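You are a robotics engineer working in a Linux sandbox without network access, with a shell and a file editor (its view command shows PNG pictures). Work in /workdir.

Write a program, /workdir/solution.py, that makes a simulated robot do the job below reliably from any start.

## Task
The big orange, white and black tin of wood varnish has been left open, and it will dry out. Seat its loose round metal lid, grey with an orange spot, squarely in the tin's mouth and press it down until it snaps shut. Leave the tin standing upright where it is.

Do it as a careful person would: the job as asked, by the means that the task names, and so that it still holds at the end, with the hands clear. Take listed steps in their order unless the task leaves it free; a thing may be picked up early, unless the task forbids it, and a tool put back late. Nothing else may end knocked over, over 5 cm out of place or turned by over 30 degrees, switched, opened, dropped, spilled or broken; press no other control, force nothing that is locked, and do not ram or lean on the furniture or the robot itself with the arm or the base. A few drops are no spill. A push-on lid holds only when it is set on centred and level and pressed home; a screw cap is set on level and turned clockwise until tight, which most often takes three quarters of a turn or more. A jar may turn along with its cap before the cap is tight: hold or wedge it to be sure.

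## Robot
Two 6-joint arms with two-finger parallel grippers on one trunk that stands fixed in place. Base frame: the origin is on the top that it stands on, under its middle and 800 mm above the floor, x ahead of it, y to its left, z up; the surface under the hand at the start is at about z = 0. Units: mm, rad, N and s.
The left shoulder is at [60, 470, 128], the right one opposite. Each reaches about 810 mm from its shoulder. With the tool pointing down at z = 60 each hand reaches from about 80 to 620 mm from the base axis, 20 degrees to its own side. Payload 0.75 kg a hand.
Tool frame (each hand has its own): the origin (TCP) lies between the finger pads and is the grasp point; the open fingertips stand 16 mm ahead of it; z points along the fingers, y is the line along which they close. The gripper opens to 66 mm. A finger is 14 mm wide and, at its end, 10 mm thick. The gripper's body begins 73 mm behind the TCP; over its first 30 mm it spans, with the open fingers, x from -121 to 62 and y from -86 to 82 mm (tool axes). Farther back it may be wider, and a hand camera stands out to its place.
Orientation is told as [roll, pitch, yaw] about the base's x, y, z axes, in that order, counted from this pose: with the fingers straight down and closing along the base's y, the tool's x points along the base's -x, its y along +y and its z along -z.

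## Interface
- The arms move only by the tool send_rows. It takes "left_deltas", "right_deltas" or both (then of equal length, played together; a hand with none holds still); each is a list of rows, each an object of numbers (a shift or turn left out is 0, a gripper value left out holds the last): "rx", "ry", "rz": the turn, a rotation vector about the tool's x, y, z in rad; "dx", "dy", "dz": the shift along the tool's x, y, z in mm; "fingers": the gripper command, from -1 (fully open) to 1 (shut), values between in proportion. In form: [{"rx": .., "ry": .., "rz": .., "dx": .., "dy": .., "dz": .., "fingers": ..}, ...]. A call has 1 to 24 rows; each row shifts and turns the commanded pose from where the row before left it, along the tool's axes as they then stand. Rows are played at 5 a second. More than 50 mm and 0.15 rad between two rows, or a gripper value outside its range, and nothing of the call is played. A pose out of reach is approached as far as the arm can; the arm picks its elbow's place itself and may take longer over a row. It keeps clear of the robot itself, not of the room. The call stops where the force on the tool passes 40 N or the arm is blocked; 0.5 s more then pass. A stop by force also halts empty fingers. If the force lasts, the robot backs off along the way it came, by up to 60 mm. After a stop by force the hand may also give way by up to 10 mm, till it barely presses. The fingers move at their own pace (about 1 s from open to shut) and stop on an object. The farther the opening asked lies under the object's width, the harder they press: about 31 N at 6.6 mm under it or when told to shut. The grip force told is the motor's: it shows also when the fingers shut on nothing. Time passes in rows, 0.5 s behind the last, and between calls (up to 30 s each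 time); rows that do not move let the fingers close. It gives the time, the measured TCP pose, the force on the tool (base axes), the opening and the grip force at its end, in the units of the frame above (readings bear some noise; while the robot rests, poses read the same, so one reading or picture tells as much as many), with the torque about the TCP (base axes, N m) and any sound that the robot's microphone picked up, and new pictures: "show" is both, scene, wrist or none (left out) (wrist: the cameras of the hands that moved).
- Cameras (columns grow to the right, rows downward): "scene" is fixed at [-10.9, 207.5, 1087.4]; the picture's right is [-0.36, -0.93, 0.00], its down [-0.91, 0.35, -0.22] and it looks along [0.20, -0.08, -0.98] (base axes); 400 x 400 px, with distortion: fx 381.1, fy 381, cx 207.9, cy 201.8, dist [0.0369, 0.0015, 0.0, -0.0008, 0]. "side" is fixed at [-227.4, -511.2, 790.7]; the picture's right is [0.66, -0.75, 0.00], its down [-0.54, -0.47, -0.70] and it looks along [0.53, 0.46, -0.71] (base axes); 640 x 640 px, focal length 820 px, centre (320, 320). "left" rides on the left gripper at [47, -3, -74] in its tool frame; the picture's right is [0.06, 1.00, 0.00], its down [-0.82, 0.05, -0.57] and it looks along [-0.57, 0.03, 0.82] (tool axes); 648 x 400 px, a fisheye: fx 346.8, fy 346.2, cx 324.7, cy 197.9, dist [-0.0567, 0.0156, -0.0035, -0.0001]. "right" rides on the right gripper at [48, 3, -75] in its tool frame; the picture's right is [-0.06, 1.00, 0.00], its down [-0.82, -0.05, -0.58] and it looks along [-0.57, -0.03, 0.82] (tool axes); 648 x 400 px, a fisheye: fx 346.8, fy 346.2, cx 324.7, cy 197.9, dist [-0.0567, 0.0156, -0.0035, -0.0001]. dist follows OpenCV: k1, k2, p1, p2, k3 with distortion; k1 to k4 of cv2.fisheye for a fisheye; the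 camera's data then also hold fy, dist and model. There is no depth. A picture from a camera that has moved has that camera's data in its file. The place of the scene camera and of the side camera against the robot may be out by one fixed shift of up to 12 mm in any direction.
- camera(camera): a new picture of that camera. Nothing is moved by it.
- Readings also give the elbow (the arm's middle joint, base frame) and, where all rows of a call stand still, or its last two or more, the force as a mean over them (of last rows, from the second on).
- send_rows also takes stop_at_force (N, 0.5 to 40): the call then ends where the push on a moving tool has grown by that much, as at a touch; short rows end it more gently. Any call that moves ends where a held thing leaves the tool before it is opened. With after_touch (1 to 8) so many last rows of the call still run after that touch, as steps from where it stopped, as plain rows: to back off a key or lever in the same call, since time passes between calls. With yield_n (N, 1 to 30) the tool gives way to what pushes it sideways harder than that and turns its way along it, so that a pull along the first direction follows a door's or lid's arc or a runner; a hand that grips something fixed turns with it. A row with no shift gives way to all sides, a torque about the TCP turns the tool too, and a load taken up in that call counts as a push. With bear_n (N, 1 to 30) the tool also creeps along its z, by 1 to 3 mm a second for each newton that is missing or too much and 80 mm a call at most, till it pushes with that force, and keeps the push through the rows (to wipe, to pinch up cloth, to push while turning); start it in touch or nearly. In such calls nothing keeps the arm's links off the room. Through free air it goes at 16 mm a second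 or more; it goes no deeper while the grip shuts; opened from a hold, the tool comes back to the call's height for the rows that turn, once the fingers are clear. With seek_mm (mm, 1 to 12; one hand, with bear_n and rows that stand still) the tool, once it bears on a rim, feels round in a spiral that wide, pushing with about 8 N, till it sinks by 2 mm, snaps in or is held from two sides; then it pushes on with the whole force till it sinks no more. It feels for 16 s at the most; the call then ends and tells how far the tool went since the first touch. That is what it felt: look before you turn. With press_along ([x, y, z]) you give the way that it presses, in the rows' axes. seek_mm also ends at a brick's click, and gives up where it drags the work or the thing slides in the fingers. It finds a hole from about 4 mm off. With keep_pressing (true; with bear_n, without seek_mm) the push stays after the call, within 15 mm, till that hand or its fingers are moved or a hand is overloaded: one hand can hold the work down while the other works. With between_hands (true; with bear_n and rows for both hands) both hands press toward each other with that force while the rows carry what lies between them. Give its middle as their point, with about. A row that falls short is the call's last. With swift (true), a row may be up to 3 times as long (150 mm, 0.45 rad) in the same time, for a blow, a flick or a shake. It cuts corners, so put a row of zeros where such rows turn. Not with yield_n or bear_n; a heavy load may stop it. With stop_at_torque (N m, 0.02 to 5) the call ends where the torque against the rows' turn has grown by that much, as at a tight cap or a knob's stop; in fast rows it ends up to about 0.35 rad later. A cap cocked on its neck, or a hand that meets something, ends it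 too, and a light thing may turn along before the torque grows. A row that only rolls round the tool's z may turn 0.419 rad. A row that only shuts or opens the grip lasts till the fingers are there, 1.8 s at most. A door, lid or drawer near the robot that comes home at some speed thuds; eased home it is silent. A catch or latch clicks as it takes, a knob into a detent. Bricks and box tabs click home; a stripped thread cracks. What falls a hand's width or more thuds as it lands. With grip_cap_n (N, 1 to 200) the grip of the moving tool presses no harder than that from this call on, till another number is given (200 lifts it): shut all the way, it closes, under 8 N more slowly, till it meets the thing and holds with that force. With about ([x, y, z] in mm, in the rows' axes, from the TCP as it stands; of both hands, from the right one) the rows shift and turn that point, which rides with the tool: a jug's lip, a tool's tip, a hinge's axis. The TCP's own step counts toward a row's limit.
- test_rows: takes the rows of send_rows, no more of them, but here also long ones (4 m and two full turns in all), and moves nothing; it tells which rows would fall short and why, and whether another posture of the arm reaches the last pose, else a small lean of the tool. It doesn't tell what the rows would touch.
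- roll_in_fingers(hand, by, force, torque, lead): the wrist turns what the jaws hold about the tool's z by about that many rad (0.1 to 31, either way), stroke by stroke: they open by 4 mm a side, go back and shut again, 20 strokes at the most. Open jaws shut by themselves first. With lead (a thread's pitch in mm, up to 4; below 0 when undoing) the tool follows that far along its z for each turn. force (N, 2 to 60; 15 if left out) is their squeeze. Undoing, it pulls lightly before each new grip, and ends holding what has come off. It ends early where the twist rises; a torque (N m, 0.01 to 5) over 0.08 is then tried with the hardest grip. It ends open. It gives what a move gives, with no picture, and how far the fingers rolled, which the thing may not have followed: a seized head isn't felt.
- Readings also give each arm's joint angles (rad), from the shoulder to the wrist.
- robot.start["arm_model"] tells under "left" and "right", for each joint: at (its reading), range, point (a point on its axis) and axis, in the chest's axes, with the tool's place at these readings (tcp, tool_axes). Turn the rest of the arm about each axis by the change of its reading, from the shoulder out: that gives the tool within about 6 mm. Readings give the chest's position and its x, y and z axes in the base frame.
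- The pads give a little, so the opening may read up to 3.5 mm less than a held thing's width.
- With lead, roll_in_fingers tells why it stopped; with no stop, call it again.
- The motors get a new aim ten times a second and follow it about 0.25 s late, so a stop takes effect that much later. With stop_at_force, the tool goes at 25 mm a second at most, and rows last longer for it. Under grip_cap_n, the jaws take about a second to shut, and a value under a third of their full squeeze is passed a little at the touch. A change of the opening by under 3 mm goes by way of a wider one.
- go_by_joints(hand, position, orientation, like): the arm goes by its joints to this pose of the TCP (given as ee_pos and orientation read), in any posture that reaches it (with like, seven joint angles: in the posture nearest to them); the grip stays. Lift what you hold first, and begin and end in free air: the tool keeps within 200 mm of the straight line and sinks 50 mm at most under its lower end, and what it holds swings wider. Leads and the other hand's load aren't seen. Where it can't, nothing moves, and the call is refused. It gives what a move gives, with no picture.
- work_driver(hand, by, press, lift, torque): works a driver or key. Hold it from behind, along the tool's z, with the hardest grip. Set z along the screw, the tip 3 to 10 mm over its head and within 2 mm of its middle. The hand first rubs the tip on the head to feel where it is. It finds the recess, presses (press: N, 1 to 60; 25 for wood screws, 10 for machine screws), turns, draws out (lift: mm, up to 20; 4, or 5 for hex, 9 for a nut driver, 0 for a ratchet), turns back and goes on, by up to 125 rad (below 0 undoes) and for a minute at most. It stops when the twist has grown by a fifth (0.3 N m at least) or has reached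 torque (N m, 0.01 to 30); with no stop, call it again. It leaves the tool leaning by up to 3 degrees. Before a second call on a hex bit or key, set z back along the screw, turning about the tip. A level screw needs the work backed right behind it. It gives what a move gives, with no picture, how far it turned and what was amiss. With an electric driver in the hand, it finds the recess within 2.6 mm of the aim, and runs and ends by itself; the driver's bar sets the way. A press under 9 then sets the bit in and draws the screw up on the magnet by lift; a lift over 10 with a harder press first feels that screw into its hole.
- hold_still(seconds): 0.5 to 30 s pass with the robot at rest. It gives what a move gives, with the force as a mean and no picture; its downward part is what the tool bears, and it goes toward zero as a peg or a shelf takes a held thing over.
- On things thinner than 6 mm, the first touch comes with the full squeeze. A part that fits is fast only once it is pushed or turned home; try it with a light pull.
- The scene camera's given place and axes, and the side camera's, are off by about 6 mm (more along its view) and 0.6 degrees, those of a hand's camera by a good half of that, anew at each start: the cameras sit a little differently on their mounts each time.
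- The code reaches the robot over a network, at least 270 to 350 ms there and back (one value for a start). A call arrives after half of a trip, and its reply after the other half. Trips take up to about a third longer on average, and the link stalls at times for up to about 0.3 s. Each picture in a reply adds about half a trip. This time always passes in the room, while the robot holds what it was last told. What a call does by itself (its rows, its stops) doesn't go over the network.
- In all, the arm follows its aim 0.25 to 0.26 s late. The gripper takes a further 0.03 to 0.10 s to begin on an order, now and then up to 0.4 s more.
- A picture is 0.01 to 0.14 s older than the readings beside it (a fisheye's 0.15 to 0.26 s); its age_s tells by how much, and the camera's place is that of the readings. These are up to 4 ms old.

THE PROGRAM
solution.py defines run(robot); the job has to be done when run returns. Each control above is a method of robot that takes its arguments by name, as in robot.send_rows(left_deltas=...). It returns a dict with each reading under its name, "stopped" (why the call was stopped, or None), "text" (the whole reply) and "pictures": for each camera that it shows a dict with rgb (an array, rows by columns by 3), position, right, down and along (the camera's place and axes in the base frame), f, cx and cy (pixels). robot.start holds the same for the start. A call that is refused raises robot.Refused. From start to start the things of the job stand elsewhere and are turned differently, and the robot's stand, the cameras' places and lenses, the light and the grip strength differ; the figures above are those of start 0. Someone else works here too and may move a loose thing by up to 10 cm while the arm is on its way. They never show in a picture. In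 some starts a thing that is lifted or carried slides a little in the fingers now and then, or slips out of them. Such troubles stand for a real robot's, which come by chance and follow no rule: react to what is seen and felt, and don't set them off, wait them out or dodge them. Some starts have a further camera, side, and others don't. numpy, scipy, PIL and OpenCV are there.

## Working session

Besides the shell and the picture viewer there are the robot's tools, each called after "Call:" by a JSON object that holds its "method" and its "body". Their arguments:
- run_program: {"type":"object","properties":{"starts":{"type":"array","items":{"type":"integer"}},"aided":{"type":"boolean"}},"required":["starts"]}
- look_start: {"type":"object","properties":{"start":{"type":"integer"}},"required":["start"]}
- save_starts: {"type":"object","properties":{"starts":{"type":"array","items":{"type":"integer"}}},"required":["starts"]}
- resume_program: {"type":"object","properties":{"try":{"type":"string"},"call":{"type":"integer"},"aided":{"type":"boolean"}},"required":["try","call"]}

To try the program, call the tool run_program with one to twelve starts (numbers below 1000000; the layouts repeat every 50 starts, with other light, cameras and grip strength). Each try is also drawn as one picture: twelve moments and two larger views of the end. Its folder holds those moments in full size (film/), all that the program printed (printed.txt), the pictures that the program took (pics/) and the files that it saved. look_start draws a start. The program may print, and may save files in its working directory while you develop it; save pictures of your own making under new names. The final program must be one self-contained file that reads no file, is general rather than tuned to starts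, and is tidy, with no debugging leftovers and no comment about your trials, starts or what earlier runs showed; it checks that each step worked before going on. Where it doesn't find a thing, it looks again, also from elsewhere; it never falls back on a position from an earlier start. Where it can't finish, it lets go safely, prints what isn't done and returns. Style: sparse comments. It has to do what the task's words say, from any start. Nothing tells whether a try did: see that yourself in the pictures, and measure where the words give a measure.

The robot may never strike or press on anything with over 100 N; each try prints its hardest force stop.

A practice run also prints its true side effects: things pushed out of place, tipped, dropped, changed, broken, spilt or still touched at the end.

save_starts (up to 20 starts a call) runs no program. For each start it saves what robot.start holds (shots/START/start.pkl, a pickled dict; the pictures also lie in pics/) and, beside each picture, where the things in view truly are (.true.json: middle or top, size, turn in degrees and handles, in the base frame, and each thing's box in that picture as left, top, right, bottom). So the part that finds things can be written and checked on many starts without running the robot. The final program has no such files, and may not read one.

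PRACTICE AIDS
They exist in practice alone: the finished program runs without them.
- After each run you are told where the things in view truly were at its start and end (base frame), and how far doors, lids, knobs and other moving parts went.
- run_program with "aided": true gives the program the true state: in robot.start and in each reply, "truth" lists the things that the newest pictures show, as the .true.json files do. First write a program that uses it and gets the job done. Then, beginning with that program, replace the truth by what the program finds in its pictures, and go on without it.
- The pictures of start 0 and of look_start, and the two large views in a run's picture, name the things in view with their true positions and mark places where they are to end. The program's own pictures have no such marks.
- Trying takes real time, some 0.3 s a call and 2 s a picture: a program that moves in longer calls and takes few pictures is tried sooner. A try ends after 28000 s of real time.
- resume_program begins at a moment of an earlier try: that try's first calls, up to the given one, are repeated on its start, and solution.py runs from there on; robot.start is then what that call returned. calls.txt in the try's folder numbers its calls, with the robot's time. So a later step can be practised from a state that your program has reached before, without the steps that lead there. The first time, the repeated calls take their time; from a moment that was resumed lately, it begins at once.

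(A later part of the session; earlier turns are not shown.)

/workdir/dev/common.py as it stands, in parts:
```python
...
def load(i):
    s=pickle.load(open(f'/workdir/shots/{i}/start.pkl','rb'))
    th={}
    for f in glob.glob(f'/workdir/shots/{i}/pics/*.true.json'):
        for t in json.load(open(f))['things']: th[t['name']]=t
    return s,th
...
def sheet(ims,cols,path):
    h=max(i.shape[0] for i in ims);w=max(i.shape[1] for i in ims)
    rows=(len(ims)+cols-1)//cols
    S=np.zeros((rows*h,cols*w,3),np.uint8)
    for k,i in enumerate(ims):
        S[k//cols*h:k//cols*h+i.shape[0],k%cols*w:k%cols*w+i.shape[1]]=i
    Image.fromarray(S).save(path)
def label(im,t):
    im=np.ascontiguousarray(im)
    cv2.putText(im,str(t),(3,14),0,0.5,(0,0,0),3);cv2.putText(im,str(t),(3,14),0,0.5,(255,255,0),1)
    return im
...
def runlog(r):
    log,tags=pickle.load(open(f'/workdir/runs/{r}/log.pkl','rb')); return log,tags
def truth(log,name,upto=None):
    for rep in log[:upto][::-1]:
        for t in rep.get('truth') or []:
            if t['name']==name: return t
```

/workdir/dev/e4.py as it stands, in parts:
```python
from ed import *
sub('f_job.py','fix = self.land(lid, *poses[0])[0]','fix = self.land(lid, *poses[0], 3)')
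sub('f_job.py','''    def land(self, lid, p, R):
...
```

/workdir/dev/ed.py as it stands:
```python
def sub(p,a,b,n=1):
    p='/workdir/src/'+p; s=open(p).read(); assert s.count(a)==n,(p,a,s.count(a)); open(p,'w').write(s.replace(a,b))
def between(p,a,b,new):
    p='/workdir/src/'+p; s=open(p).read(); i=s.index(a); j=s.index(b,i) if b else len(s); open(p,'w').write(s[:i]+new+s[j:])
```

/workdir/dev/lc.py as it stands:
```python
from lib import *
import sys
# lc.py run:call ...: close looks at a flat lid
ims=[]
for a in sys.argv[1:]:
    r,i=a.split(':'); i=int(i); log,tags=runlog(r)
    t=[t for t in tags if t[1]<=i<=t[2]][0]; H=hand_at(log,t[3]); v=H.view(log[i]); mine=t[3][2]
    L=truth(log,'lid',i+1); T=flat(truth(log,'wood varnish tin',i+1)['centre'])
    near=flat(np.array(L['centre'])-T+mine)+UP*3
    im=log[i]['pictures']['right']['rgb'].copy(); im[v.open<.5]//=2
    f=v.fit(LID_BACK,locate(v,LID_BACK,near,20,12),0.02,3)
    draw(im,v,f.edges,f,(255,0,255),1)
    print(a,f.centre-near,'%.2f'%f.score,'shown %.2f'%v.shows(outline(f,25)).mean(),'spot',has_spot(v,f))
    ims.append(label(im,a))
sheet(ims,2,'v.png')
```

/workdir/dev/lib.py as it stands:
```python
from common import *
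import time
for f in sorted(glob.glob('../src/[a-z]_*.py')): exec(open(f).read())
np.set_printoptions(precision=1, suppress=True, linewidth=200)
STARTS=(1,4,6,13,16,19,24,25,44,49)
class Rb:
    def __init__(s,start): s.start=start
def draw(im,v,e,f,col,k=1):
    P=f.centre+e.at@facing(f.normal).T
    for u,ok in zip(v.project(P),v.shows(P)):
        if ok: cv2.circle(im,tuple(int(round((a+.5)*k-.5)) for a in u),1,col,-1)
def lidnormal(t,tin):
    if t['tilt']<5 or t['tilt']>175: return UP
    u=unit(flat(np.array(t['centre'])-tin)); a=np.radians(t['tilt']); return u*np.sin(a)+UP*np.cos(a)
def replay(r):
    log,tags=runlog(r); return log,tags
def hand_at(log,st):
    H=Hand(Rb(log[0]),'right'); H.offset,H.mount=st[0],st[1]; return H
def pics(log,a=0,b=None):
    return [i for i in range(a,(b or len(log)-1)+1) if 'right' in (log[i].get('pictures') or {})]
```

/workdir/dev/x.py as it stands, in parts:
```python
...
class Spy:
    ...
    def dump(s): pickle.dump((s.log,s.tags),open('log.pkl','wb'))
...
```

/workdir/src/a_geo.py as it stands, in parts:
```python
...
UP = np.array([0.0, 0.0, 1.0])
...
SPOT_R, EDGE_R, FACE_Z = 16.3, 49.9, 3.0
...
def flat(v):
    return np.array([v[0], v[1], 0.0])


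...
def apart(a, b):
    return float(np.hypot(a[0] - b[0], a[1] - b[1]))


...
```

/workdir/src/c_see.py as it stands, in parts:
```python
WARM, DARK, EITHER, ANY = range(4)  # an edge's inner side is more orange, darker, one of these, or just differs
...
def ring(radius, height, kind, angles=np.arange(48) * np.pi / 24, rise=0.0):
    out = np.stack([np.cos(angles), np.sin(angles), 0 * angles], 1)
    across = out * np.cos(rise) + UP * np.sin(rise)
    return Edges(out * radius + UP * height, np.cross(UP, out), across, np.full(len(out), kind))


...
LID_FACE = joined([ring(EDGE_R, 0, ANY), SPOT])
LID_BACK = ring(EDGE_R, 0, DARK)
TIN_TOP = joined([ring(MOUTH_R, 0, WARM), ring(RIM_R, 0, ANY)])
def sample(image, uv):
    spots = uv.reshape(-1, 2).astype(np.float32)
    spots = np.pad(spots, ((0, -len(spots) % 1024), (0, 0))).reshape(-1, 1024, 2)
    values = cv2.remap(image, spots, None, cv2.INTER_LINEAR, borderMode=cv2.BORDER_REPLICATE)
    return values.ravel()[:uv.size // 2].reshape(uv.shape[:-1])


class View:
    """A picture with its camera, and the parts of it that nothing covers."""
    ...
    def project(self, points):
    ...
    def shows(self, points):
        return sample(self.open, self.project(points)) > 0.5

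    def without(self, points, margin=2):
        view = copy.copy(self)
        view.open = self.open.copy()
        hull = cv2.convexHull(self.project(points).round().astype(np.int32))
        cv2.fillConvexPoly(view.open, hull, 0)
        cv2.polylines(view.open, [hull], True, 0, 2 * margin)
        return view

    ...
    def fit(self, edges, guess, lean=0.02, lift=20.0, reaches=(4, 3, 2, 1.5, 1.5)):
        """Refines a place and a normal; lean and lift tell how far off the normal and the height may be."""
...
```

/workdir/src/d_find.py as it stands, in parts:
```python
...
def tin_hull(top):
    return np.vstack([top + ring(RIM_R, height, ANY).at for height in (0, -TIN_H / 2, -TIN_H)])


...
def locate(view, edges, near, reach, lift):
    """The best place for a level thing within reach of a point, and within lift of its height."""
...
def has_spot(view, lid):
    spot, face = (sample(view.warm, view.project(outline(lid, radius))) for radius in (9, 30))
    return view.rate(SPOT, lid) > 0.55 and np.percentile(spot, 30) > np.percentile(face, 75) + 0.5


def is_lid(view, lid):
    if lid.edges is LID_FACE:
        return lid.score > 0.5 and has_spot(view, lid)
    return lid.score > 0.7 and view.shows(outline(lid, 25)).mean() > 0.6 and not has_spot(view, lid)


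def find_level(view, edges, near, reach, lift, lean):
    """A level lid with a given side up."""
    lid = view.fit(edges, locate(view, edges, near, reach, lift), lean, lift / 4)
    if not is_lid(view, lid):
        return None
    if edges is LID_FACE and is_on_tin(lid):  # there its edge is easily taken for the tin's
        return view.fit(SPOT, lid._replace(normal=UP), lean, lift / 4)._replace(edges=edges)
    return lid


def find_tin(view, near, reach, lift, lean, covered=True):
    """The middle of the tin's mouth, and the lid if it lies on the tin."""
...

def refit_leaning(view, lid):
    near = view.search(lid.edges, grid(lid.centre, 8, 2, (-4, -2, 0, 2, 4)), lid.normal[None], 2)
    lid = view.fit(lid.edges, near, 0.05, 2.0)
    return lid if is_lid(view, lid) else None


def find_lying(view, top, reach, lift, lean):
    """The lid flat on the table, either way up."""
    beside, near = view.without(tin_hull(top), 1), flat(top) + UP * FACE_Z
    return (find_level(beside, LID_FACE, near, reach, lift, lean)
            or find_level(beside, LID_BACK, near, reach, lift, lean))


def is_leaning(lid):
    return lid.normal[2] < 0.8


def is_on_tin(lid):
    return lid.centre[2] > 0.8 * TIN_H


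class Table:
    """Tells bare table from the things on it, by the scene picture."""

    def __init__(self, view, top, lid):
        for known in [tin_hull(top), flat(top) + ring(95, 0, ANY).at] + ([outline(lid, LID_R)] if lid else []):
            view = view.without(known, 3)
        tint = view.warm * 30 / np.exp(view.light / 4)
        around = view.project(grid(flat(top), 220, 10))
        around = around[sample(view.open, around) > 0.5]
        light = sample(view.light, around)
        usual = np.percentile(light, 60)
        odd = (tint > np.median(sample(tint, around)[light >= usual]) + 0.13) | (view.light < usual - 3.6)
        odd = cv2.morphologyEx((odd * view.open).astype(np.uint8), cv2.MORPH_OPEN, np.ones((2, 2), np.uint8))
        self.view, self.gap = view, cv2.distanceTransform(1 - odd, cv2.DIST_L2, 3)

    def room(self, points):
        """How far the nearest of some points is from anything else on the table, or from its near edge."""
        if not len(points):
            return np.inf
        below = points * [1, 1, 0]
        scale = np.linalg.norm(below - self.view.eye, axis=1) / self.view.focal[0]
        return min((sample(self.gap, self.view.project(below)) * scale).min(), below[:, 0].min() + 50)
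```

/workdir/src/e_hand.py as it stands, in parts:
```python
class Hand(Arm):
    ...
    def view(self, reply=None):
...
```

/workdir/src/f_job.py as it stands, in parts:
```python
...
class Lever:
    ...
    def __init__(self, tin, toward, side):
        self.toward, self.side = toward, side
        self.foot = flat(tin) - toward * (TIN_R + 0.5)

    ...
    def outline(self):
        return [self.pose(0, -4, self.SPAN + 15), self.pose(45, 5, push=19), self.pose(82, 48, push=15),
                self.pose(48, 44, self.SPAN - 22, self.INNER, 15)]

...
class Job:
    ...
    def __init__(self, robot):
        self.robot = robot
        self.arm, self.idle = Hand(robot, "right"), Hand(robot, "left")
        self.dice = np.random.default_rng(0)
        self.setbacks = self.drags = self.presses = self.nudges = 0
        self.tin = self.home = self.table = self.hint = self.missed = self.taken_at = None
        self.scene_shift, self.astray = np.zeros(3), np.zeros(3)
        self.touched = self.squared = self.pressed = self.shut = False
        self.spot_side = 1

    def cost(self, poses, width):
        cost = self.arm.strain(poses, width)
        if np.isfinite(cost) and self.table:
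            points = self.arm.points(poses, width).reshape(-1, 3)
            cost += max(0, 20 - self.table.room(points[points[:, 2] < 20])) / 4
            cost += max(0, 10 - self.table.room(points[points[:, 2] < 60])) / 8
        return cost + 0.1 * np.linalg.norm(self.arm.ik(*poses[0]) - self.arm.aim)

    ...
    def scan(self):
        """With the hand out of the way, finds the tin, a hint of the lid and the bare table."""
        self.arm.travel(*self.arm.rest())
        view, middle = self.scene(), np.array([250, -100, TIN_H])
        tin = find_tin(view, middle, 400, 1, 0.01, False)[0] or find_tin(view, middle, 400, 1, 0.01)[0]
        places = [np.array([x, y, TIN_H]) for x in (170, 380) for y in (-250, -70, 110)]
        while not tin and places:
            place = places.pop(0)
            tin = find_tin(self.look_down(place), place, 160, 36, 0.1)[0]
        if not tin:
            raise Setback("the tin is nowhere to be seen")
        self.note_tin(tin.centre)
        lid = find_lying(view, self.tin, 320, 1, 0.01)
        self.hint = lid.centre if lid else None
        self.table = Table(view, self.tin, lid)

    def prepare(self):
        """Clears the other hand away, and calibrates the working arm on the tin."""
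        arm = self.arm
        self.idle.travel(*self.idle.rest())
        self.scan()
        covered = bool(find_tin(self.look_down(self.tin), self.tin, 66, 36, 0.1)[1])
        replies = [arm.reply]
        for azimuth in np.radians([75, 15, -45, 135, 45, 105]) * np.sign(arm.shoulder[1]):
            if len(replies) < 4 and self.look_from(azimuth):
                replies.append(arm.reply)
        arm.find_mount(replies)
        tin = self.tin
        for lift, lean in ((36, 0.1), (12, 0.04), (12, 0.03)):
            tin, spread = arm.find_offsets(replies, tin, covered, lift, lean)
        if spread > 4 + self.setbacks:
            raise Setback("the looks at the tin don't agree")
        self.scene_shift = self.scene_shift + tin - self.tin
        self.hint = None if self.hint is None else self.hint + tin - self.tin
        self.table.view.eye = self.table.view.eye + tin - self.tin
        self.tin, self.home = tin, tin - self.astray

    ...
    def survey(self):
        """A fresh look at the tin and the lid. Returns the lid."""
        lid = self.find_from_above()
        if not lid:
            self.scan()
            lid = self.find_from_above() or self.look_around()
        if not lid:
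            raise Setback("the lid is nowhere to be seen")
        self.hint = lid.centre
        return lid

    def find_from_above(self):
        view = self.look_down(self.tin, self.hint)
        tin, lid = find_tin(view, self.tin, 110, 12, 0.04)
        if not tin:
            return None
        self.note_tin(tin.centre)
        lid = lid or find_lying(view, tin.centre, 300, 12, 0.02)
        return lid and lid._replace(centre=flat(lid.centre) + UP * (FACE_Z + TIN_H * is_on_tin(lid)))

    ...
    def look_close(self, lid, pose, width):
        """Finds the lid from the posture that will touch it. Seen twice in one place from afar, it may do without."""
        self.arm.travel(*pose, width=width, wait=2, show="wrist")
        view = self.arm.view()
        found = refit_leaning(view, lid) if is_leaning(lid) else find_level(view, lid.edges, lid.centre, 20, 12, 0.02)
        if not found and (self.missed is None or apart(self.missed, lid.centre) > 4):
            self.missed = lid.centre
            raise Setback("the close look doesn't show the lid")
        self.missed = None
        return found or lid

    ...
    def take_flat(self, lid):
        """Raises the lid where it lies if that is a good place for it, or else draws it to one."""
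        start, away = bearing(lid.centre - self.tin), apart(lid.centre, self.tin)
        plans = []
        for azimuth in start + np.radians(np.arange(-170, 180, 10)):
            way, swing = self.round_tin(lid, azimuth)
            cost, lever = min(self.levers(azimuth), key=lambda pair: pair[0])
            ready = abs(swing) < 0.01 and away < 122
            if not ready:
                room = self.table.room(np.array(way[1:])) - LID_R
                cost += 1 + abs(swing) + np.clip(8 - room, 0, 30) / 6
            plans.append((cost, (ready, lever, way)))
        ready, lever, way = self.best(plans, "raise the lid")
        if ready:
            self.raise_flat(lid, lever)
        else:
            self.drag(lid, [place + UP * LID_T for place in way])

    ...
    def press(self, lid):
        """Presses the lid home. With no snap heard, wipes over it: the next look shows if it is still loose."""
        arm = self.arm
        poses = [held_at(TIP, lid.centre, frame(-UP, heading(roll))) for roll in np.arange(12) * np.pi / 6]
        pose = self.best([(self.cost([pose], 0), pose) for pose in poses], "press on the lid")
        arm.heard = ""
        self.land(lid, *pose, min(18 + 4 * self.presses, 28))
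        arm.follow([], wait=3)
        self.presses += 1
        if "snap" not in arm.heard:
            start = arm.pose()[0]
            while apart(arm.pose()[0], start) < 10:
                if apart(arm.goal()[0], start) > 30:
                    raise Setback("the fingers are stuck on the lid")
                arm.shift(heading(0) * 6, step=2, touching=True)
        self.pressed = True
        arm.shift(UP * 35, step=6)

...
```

View /workdir/runs/029_start111/film.png

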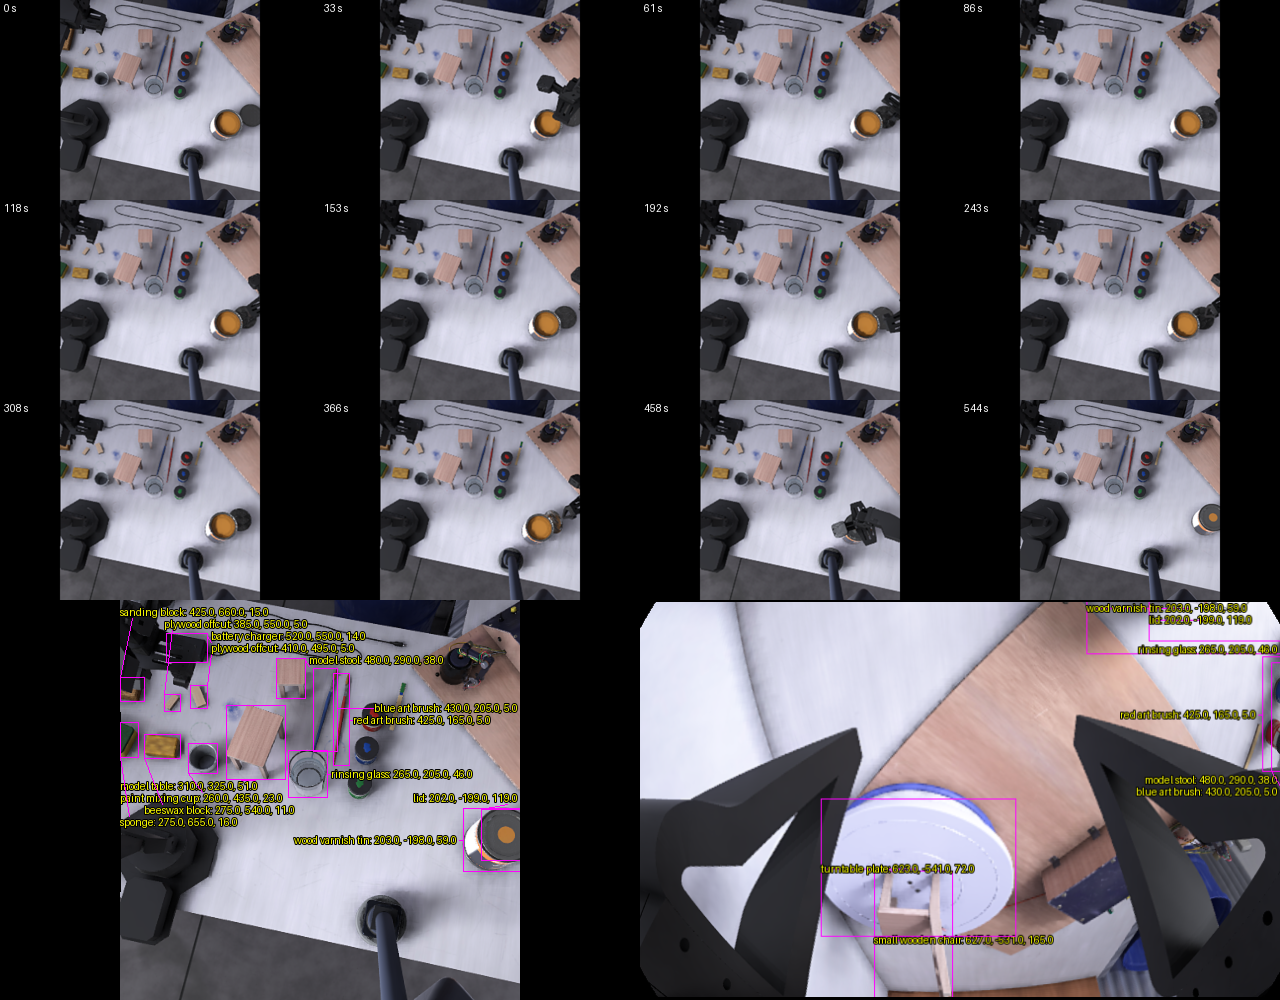

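```bash
cd /workdir/dev; rm -f v.png; python3 lc.py 029_start109:25 029_start111:22 029_start148:74 029_start148:19 029_start148:72 029_start111:20 2>&1 | tail -8; grep -n look_close ../runs/029_start134/stages.txt | head -3;  python3 tr.py 029_start138 centre | cut -c1-180
```

```text
Traceback (most recent call last):
  File "/workdir/dev/lc.py", line 7, in <module>
    t=[t for t in tags if t[1]<=i<=t[2]][0]; H=hand_at(log,t[3]); v=H.view(log[i]); mine=t[3][2]
                                                                    ~~~~~~^^^^^^^^
  File "<string>", line 64, in view
KeyError: 'right'
3:look_close 11 fix [-0.8  1.3 -4.2] 0.89
6:look_close 23 
9:look_close 29 fix [0. 0. 0.] 0.73
right u [-0.9  0.4  0. ] tin [  66. -183.   59.] mine [  63.5 -188.6  117. ]
76 186.9 tip [-24.7   3.1 231.7] z [ 0.  -0.2] x [-1. -0.] op 65.9 f 0 F [ 4.7 -9.2  5. ] | L [-25.1   0.  119. ] 0 T [ 0.  0. 59.] 0
77 189.1 tip [-86.9  -2.  149.9] z [ 0.3 -0. ] x [-1. -0.] op 65.9 f 0 F [ 1.2 -1.2  5.7] | L [-25.1   0.  119. ] 0 T [ 0.  0. 59.] 0
78 191.0 tip [-84.9  -3.2 104.3] z [0.3 0.1] x [-1. -0.] op 65.9 f 0 F [ 1.  -1.4  6.8] | L [-25.1   0.  119. ] 0 T [ 0.  0. 59.] 0
79 195.1 tip [-42.8  -2.6 105.5] z [-0.6 -0.4] x [-1. -0.] op 65.9 f 0 F [-8.3  9.3 -1.3] | L [  6.3   0.6 119. ] 0 T [ 7.6  0.  59. ] 0
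80 196.4 tip [-41.8  -2.7 105.4] z [-0.6 -0.4] x [-1. -0.] op 65.9 f 0 F [-7.6  7.  -0.7] | L [  7.2   1.  119. ] 0 T [ 8.9 -0.5 59. ] 0
81 198.3 tip [-56.6  -1.9 106.9] z [-0.1 -0.5] x [-1. -0.] op 65.9 f 0 F [  4.4 -10.8  -0.2] | L [  7.2   1.  119. ] 0 T [ 8.9 -0.5 59. ] 0
```

View /workdir/dev/v.png

```text
The path /workdir/dev/v.png does not exist. Please provide a valid path.
```

```bash
cd /workdir/dev; rm -f v.png; grep -m2 look_close ../runs/029_start109/stages.txt; python3 - <<'EOF'
from lib import *
log,tags=runlog('029_start148'); print(pics(log,17,80))
EOF
python3 lc.py 029_start134:23 029_start111:22 029_start148:74 029_start148:72 029_start111:20 2>&1 | tail -8
```

```text
look_close 12 fix [-1.3  1.8 -7.3] 0.86
look_close 22 
[20, 24, 25, 26, 27, 28, 33, 34, 38, 39, 40, 41, 43, 47, 48, 52, 53, 54, 55, 56, 61, 62, 67, 68, 70, 72, 74, 78]
029_start134:23 [-0.5  0.2 -3. ] 0.64 shown 1.00 spot False
029_start111:22 [ 0.7  2.3 13.1] 0.51 shown 0.90 spot False
029_start148:74 [-1.6 -0.3 -4.7] 0.53 shown 1.00 spot False
029_start148:72 [ 1.9  1.6 -2.4] 0.71 shown 1.00 spot False
029_start111:20 [-0.6  3.9 -1.6] 0.73 shown 1.00 spot False
```

```bash
cd /workdir/dev; rm -f v.png; python3 lc.py 029_start134:23 029_start111:22 029_start148:74 029_start148:20 029_start148:72 029_start111:20 2>&1 | tail -8
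```

```text
029_start134:23 [-0.5  0.2 -3. ] 0.64 shown 1.00 spot False
029_start111:22 [ 0.7  2.3 13.1] 0.51 shown 0.90 spot False
029_start148:74 [-1.6 -0.3 -4.7] 0.53 shown 1.00 spot False
029_start148:20 [ 1.5  1.7 -2.1] 0.67 shown 1.00 spot False
029_start148:72 [ 1.9  1.6 -2.4] 0.71 shown 1.00 spot False
029_start111:20 [-0.6  3.9 -1.6] 0.73 shown 1.00 spot False
```

View /workdir/dev/v.png

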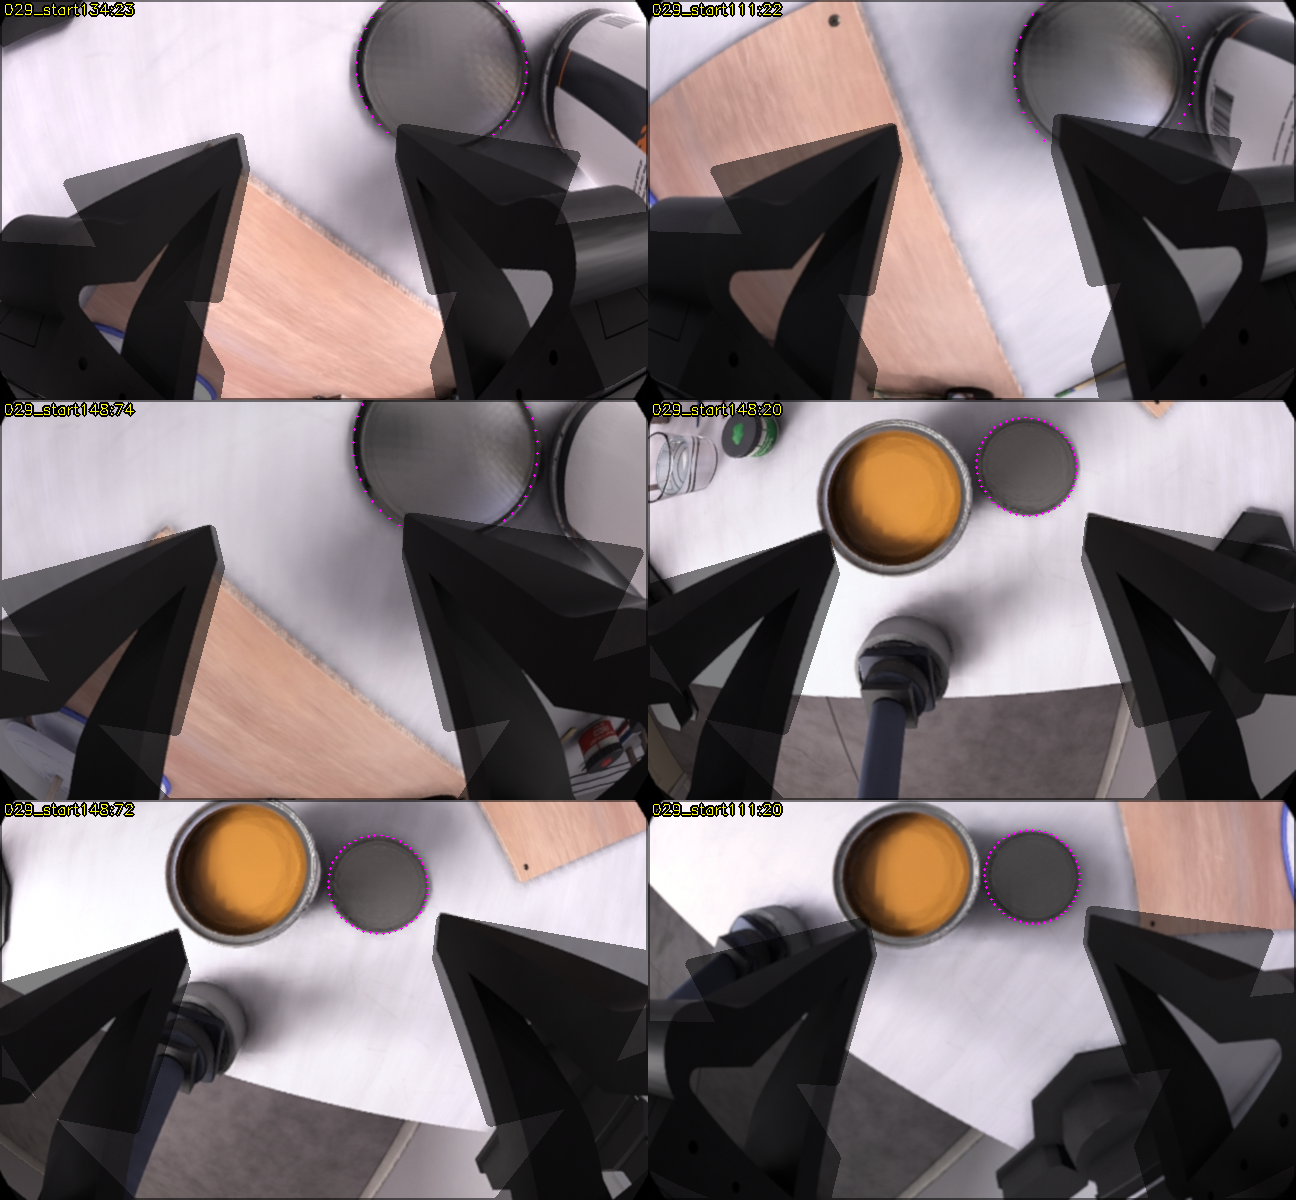

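```bash
cd /workdir/dev; cat > lb2.py <<'EOF'
from lib import *
import sys
# true and false scores of the lid's back
data=[]
for r in sorted(glob.glob('../runs/02[5-9]*')+glob.glob('../runs/03*')):
    r=r.split('/')[-1]
    try: log,tags=runlog(r)
    except Exception: continue
    seen=set()
    for t in tags:
        if t[0] not in('survey','look_close') or t[3][2] is None: continue
        for i in pics(log,t[1],t[2]):
            L=truth(log,'lid',i+1); T=truth(log,'wood varnish tin',i+1)
            if not L or not T or L['centre'][2]>100: continue
            H=hand_at(log,t[3]); v=H.view(log[i]); key=tuple((v.eye//25).astype(int))
            if key in seen: continue
            seen.add(key)
            near=np.array(L['centre'])-flat(T['centre'])+flat(t[3][2])+UP
            data.append((r,i,t[0],v.__dict__,near,t[3][2],L['tilt'],log[i]['pictures']['right']['rgb']))
pickle.dump(data,open('/tmp/back.pkl','wb')); print(len(data),sum(d[6]>175 for d in data))
EOF
python3 lb2.py; cat > lb3.py <<'EOF'
from lib import *
data=pickle.load(open('/tmp/back.pkl','rb'))
def mk(d):
    v=View.__new__(View); v.__dict__.update(d); return v
def dark(v,f):
    a,b=(v.project(outline(f,r)) for r in (40,58)); ok=(sample(v.open,a)>.5)&(sample(v.open,b)>.5)
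    return np.median((sample(v.light,b)-sample(v.light,a))[ok]) if ok.any() else 0
F=[];T=[]
for r,i,k,d,near,tin,tilt,rgb in data:
    v=mk(d).without(tin_hull(tin),1)
    if tilt>175 and v.shows(near+ring(25,0,ANY).at).mean()>.6:
        f=v.fit(LID_BACK,locate(v,LID_BACK,near,20,6),0.02,2); T.append((k[:4],f.score,dark(v,f),r,i,f.centre-near,v.eye[2]))
    if k=='survey':
        w=v.without(np.vstack([near+ring(56,h,ANY).at for h in ((-3,3) if tilt<5 or tilt>175 else (-50,50))]),2)
        f=w.fit(LID_BACK,locate(w,LID_BACK,flat(tin)+UP*3,300,12),0.02,3)
        if w.shows(outline(f,25)).mean()>.6: F.append((f.score,dark(w,f),r,i,f.centre))
for t in sorted(T,key=lambda t:t[:2]): print('%s %.2f dark %.1f %s %d %s h%.0f'%t)
print(len(F))
for f in sorted(F,key=lambda t:-t[0])[:12]: print('F %.2f dark %.1f %s %d %s'%f)
EOF
time python3 lb3.py
```

```text
159 55
look 0.54 dark 0.1 028_start111 22 [ 4.4  7.  -2.3] h142
look 0.54 dark 1.6 029_start148 74 [-1.9 -0.3 -3.8] h165
look 0.55 dark 1.4 029_start111 112 [0.3 3.8 3.7] h176
look 0.59 dark 1.4 029_start111 22 [ 4.1  5.  -4.2] h179
look 0.60 dark 1.7 029_start109 22 [-2.3  2.1 -3.1] h171
look 0.62 dark 1.7 028_start109 25 [ 0.4  4.4 -1.8] h136
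look 0.63 dark 2.4 029_start134 23 [-0.6  0.1 -2. ] h178
look 0.80 dark 2.7 028_start109 12 [-3.9  2.4 -0.9] h214
look 0.83 dark 2.8 028_start123 18 [-1.5  2.  -1.7] h145
look 0.83 dark 2.8 029_start109 12 [-3.6  2.4 -3.7] h214
look 0.84 dark 2.3 028_start116 20 [0.6 0.6 1.4] h141
look 0.87 dark 3.5 027_start102 9 [-0.2 -2.9 -2.3] h222
look 0.87 dark 2.5 029_start148 11 [-1.8  2.6 -4.1] h206
look 0.88 dark 2.4 029_start111 12 [ 3.5  2.9 -6.9] h221
look 0.88 dark 2.5 028_start111 12 [ 3.3  2.9 -6.6] h220
look 0.88 dark 2.0 027_start102 19 [-1.1 -1.8 -0.2] h147
look 0.89 dark 2.7 028_start116 12 [ 1.2 -1.2 -4.7] h220
look 0.89 dark 2.9 028_start123 9 [-1.4  1.4 -3.3] h224
look 0.89 dark 2.6 029_start134 11 [-0.8  1.2 -4.6] h223
surv 0.47 dark 1.9 029_start148 27 [ 3.2 -0.8  5.8] h284
surv 0.49 dark 1.2 029_start148 101 [-2.6 -1.3 -0.6] h292
surv 0.62 dark 2.3 029_start148 113 [-4.6  1.3 -0.7] h282
surv 0.62 dark 1.9 029_start148 68 [2.6 1.  0.1] h283
surv 0.68 dark 2.8 029_start148 33 [-4.   5.2  0.4] h282
surv 0.68 dark 1.8 029_start148 25 [-2.   0.3 -6.5] h287
surv 0.69 dark 2.5 029_start148 20 [ 1.4  0.6 -6.2] h340
surv 0.69 dark 2.1 029_start148 104 [-2.1  1.2 -6.3] h291
surv 0.71 dark 1.9 028_start109 23 [-2.3  0.1 -2.4] h349
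surv 0.71 dark 2.0 028_start109 29 [-2.7  0.6 -2.6] h350
surv 0.71 dark 2.7 029_start134 27 [-0.5  1.  -2.6] h357
surv 0.73 dark 2.6 029_start109 26 [-1.8  0.7 -0.3] h351
surv 0.73 dark 1.8 028_start109 59 [-2.1  0.6 -2.8] h299
surv 0.74 dark 2.8 029_start134 21 [-0.5  1.2 -4.3] h355
surv 0.74 dark 2.4 029_start109 20 [-2.1  1.4  2.7] h350
surv 0.74 dark 1.8 029_start148 70 [-2.7  6.9  5.4] h330
surv 0.77 dark 2.4 029_start111 91 [-5.7  8.5 -0.2] h355
surv 0.77 dark 2.5 028_start111 62 [ 0.8  2.  -4.3] h307
surv 0.84 dark 2.5 029_start111 65 [-5.2  8.4  2.8] h355
surv 0.87 dark 2.5 029_start111 110 [-2.4  5.9 -1.6] h305
surv 0.88 dark 2.4 029_start111 10 [ 0.2  0.9 -3.8] h358
surv 0.88 dark 2.4 028_start111 10 [ 0.9  0.7 -5. ] h359
surv 0.88 dark 2.6 028_start109 10 [-0.8 -1.7 -4.6] h352
surv 0.89 dark 2.5 029_start109 10 [-0.  -2.3 -6.2] h353
surv 0.90 dark 2.8 028_start116 10 [-2.9  0.5 -2.2] h359
surv 0.91 dark 3.0 028_start116 19 [-1.1 -2.2 -2. ] h362
surv 0.92 dark 3.1 027_start102 8 [ 0.5 -3.  -4.6] h363
surv 0.92 dark 3.0 027_start102 18 [-0.1 -2.1 -6.1] h365
surv 0.92 dark 3.0 028_start123 8 [1.  2.2 2. ] h366
surv 0.92 dark 2.7 029_start148 9 [ 7.6 -1.2 -5.5] h342
surv 0.92 dark 2.8 029_start134 9 [ 1.3 -0.6 -6.1] h360
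surv 0.92 dark 3.0 028_start123 17 [-0.1  2.  -3.4] h367
16
F 0.57 dark 3.1 029_start148 9 [297.9 152.1  23.3]
F 0.52 dark 3.0 029_start148 20 [299.6 152.   23.4]
F 0.50 dark 2.1 029_start148 113 [-86.3  27.1  15.2]
F 0.49 dark 1.3 027_start143 14 [-102.3   43.5   -9.9]
F 0.46 dark 1.1 029_start142 22 [304.2 -62.1   6.2]
F 0.46 dark 1.4 029_start148 104 [292.8 135.8  15.1]
F 0.46 dark 1.8 029_start138 22 [292.8 -51.7   3.5]
F 0.45 dark 0.9 028_start121 23 [314.3 -50.8  -0.7]
F 0.44 dark 1.3 027_start139 21 [285.6 -46.5   9.7]
F 0.41 dark 0.5 027_start101 9 [  72.6 -418.9   -0.9]
F 0.41 dark 1.6 028_start139 22 [283.  -44.6  15.1]
F 0.40 dark 1.6 027_start121 22 [306.5 -57.1  14.4]
real	1m3.234s
user	0m55.757s
sys	0m7.952s
```

```bash
cd /workdir/dev; cat > e5.py <<'EOF'
from ed import *
sub('c_see.py','LID_BACK = ring(EDGE_R, 0, DARK)','LID_BACK = ring(EDGE_R - 0.4, -2, DARK)')
between('d_find.py','def is_lid(view, lid):','    if edges is LID_FACE and is_on_tin(lid)','''def is_lid(view, lid, expected=False):
    if lid.edges is LID_FACE:
        return lid.score > 0.5 and has_spot(view, lid)
    inside = np.vstack([outline(lid, radius) for radius in (12, 25, 38)])
    inside = inside[view.shows(inside)]
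    if len(inside) < 80 or has_spot(view, lid):
        return False
    even = np.ptp(np.percentile(sample(view.light, view.project(inside)), (5, 95))) < 1.3
    return lid.score > (0.48 if even or expected else 0.7)  # the tin's shadow may swallow part of its edge


def find_level(view, edges, near, reach, lift, lean, expected=False):
    """A level lid with a given side up."""
    lid = view.fit(edges, locate(view, edges, near, reach, lift), lean, lift / 4)
    if not is_lid(view, lid, expected):
        return None
''')
sub('d_find.py','''def refit_leaning(view, lid):''','''def refit_leaning(view, lid, expected=False):''')
sub('d_find.py','return lid if is_lid(view, lid) else None','return lid if is_lid(view, lid, expected) else None')
sub('d_find.py','''def find_lying(view''','''def find_again(view, lid):
    if is_leaning(lid):
        return refit_leaning(view, lid, True)
    return find_level(view, lid.edges, lid.centre, 20, 8, 0.02, True)


def find_lying(view''')
sub('f_job.py','''        view = self.arm.view()
        found = refit_leaning(view, lid) if is_leaning(lid) else find_level(view, lid.edges, lid.centre, 20, 12, 0.02)
''','''        found = find_again(self.arm.view(), lid)
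''')
sub('f_job.py','''        arm.heard = ""
''','')
EOF
python3 e5.py; cat > lb3.py <<'EOF'
from lib import *
data=pickle.load(open('/tmp/back.pkl','rb'))
def mk(d):
    v=View.__new__(View); v.__dict__.update(d); return v
def even(v,f):
    P=np.vstack([outline(f,r) for r in (12,25,38)]); P=P[v.shows(P)]
    return np.ptp(np.percentile(sample(v.light,v.project(P)),(5,95))) if len(P) else 9
F=[];T=[]
for r,i,k,d,near,tin,tilt,rgb in data:
    v=mk(d).without(tin_hull(tin),1)
    if tilt>175 and v.shows(near+ring(25,0,ANY).at).mean()>.6:
        f=v.fit(LID_BACK,locate(v,LID_BACK,near,20,8),0.02,2); T.append((k[:4],f.score,even(v,f),r,i,f.centre-near,is_lid(v,f,k!='survey')))
    if k=='survey':
        w=v.without(np.vstack([near+ring(56,h,ANY).at for h in ((-3,3) if tilt<5 or tilt>175 else (-50,50))]),2)
        f=w.fit(LID_BACK,locate(w,LID_BACK,flat(tin)+UP*3,300,12),0.02,3)
        if w.shows(outline(f,25)).mean()>.5: F.append((f.score,even(w,f),r,i,f.centre,is_lid(w,f)))
for t in sorted(T,key=lambda t:t[:2]):
    if t[1]<.75: print('%s %.2f even %.1f %s %d %s %s'%t)
print('z',np.median([t[5][2] for t in T if t[0]=='look']),np.median([t[5][2] for t in T if t[0]!='look']))
for f in sorted(F,key=lambda t:-t[0])[:8]: print('F %.2f even %.1f %s %d %s %s'%f)
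EOF
time python3 lb3.py
```

```text
look 0.50 even 4.4 028_start111 22 [ 2.9  7.7 -1.4] True
look 0.54 even 1.9 029_start148 74 [-2.2 -0.8  0.3] True
look 0.55 even 3.3 029_start111 112 [0.7 3.6 4.2] True
look 0.58 even 2.8 029_start111 22 [ 4.1  4.4 -0.9] True
look 0.60 even 2.2 029_start109 22 [-2.   1.8 -1. ] True
look 0.61 even 5.8 028_start109 25 [0.7 2.1 3.5] True
look 0.63 even 1.1 029_start134 23 [-0.9 -0.3  1.2] True
surv 0.51 even 1.7 029_start148 27 [ 2.7 -1.4  6.4] False
surv 0.58 even 1.5 029_start148 101 [-3.2 -2.5  7.5] False
surv 0.63 even 1.0 029_start148 113 [-1.4  2.6  6.6] True
surv 0.68 even 1.1 029_start148 20 [1.5 2.6 4.7] True
surv 0.68 even 1.0 029_start148 68 [-0.4 -0.9 -3.8] True
surv 0.70 even 0.8 029_start148 104 [-2.8  1.2 -3.4] True
surv 0.70 even 0.7 029_start148 33 [-2.5  4.8 -0.3] True
surv 0.71 even 1.0 029_start109 20 [-2.  -0.1  1.5] True
surv 0.72 even 1.0 028_start109 29 [-2.9  1.7  4.5] True
surv 0.72 even 0.9 028_start109 23 [-2.5  1.3  4.7] True
surv 0.73 even 1.0 029_start109 26 [-1.9  1.2  4.7] True
surv 0.75 even 1.0 029_start148 25 [-2.9 -0.3 -6.3] True
surv 0.75 even 1.1 028_start109 59 [-2.2  1.6  3.4] True
z 0.5431364250632775 1.4043488584810553
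F 0.55 even 5.7 029_start148 33 [-0.4 74.  -6.7] False
F 0.54 even 3.4 027_start143 12 [387.4 156.   -9.1] False
F 0.54 even 2.0 029_start109 10 [ 207.4 -139.9   11.2] False
F 0.51 even 5.0 029_start148 20 [299.6 153.9  23.3] False
F 0.50 even 1.8 027_start143 14 [-99.5  42.3  -5.9] False
F 0.50 even 1.5 029_start148 113 [-95.1  28.2  11.2] False
F 0.46 even 4.8 029_start148 9 [305.1 159.5  19.1] False
F 0.46 even 3.9 029_start138 22 [294.  -51.3   3.6] False
real	1m0.513s
user	0m54.607s
sys	0m7.585s
```

```bash
cd /workdir/dev; cat > e6.py <<'EOF'
from ed import *
sub('d_find.py','''(5, 95))) < 1.3
    return lid.score > (0.48 if even or expected else 0.7)  # the tin's shadow may swallow part of its edge''',
'''(5, 95))) < 1.4
    return lid.score > (0.45 if expected else 0.55 if even else 0.7)  # the tin's shadow swallows part of its edge''')
sub('d_find.py','"""Tells bare table from the things on it, by the scene picture."""','"""Tells bare table from the things on it, by a picture from above."""')
sub('d_find.py','''        odd = cv2.morphologyEx((odd * view.open).astype(np.uint8), cv2.MORPH_OPEN, np.ones((2, 2), np.uint8))
''','''        odd = odd * cv2.erode(view.open, np.ones((margin, margin)))
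        odd = cv2.morphologyEx(odd.astype(np.uint8), cv2.MORPH_OPEN, np.ones((2, 2), np.uint8))
''')
sub('d_find.py','def __init__(self, view, top, lid):','def __init__(self, view, top, lid, margin=1):')
sub('f_job.py','''        if np.isfinite(cost) and self.table:
            points = self.arm.points(poses, width).reshape(-1, 3)
            cost += max(0, 20 - self.table.room(points[points[:, 2] < 20])) / 4
            cost += max(0, 10 - self.table.room(points[points[:, 2] < 60])) / 8
''','''        if np.isfinite(cost):
            points = self.arm.points(poses, width).reshape(-1, 3)
            cost += max(0, 20 - self.room(points[points[:, 2] < 20])) / 4
            cost += max(0, 10 - self.room(points[points[:, 2] < 60])) / 8
''')
sub('f_job.py','''    def cost(self, poses, width):''','''    def room(self, points):
        return min((table.room(points) for table in self.tables), default=np.inf)

    def cost(self, poses, width):''')
sub('f_job.py','self.tin = self.home = self.table = self.hint = self.missed = self.taken_at = None',
 'self.tin = self.home = self.hint = self.missed = self.taken_at = None\n        self.tables, self.tried = [], []')
sub('f_job.py','self.table = Table(view, self.tin, lid)','self.tables[:1] = [Table(view, self.tin, lid)]')
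sub('f_job.py','self.table.view.eye = self.table.view.eye + tin - self.tin','self.tables[0].view.eye = self.tables[0].view.eye + tin - self.tin')
sub('f_job.py','self.table.room(np.array(way[1:]))','self.room(np.array(way[1:]))')
sub('f_job.py','''        lid = lid or find_lying(view, tin.centre, 300, 12, 0.02)
''','''        if not lid:
            lid = find_lying(view, tin.centre, 300, 12, 0.02)
            if lid:
                self.tables.append(Table(view, tin.centre, lid, 15))
''')
# failure memory
sub('f_job.py','''            ready = abs(swing) < 0.01 and away < 122
''','''            cost += sum(np.clip(2.5 - 6 * apart(lever.toward, other), 0, 2) for other in self.tried[:-1])
            ready = abs(swing) < 0.01 and away < 122
''')
EOF
python3 e6.py; cat > tb.py <<'EOF'
from lib import *
import sys
ims=[]
for a in sys.argv[1:]:
    r,i=a.split(':'); i=int(i); log,tags=runlog(r)
    t=[t for t in tags if t[1]<=i<=t[2]][0]; H=hand_at(log,t[3]); v=H.view(log[i]); mine=t[3][2]
    tin,_=find_tin(v,mine,110,12,.04); lid=find_lying(v,tin.centre,300,12,.02)
    T=Table(v,tin.centre,lid,15); im=log[i]['pictures']['right']['rgb'].copy(); im[T.view.open<.5]//=2; im[T.gap==0]=(255,0,0)
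    ims.append(label(im,a))
sheet(ims,2,'v.png')
EOF
rm -f v.png; python3 tb.py 029_start111:20 029_start111:10 029_start148:20 029_start138:22 029_start134:21 028_start121:23
```

```text
(no output)
```

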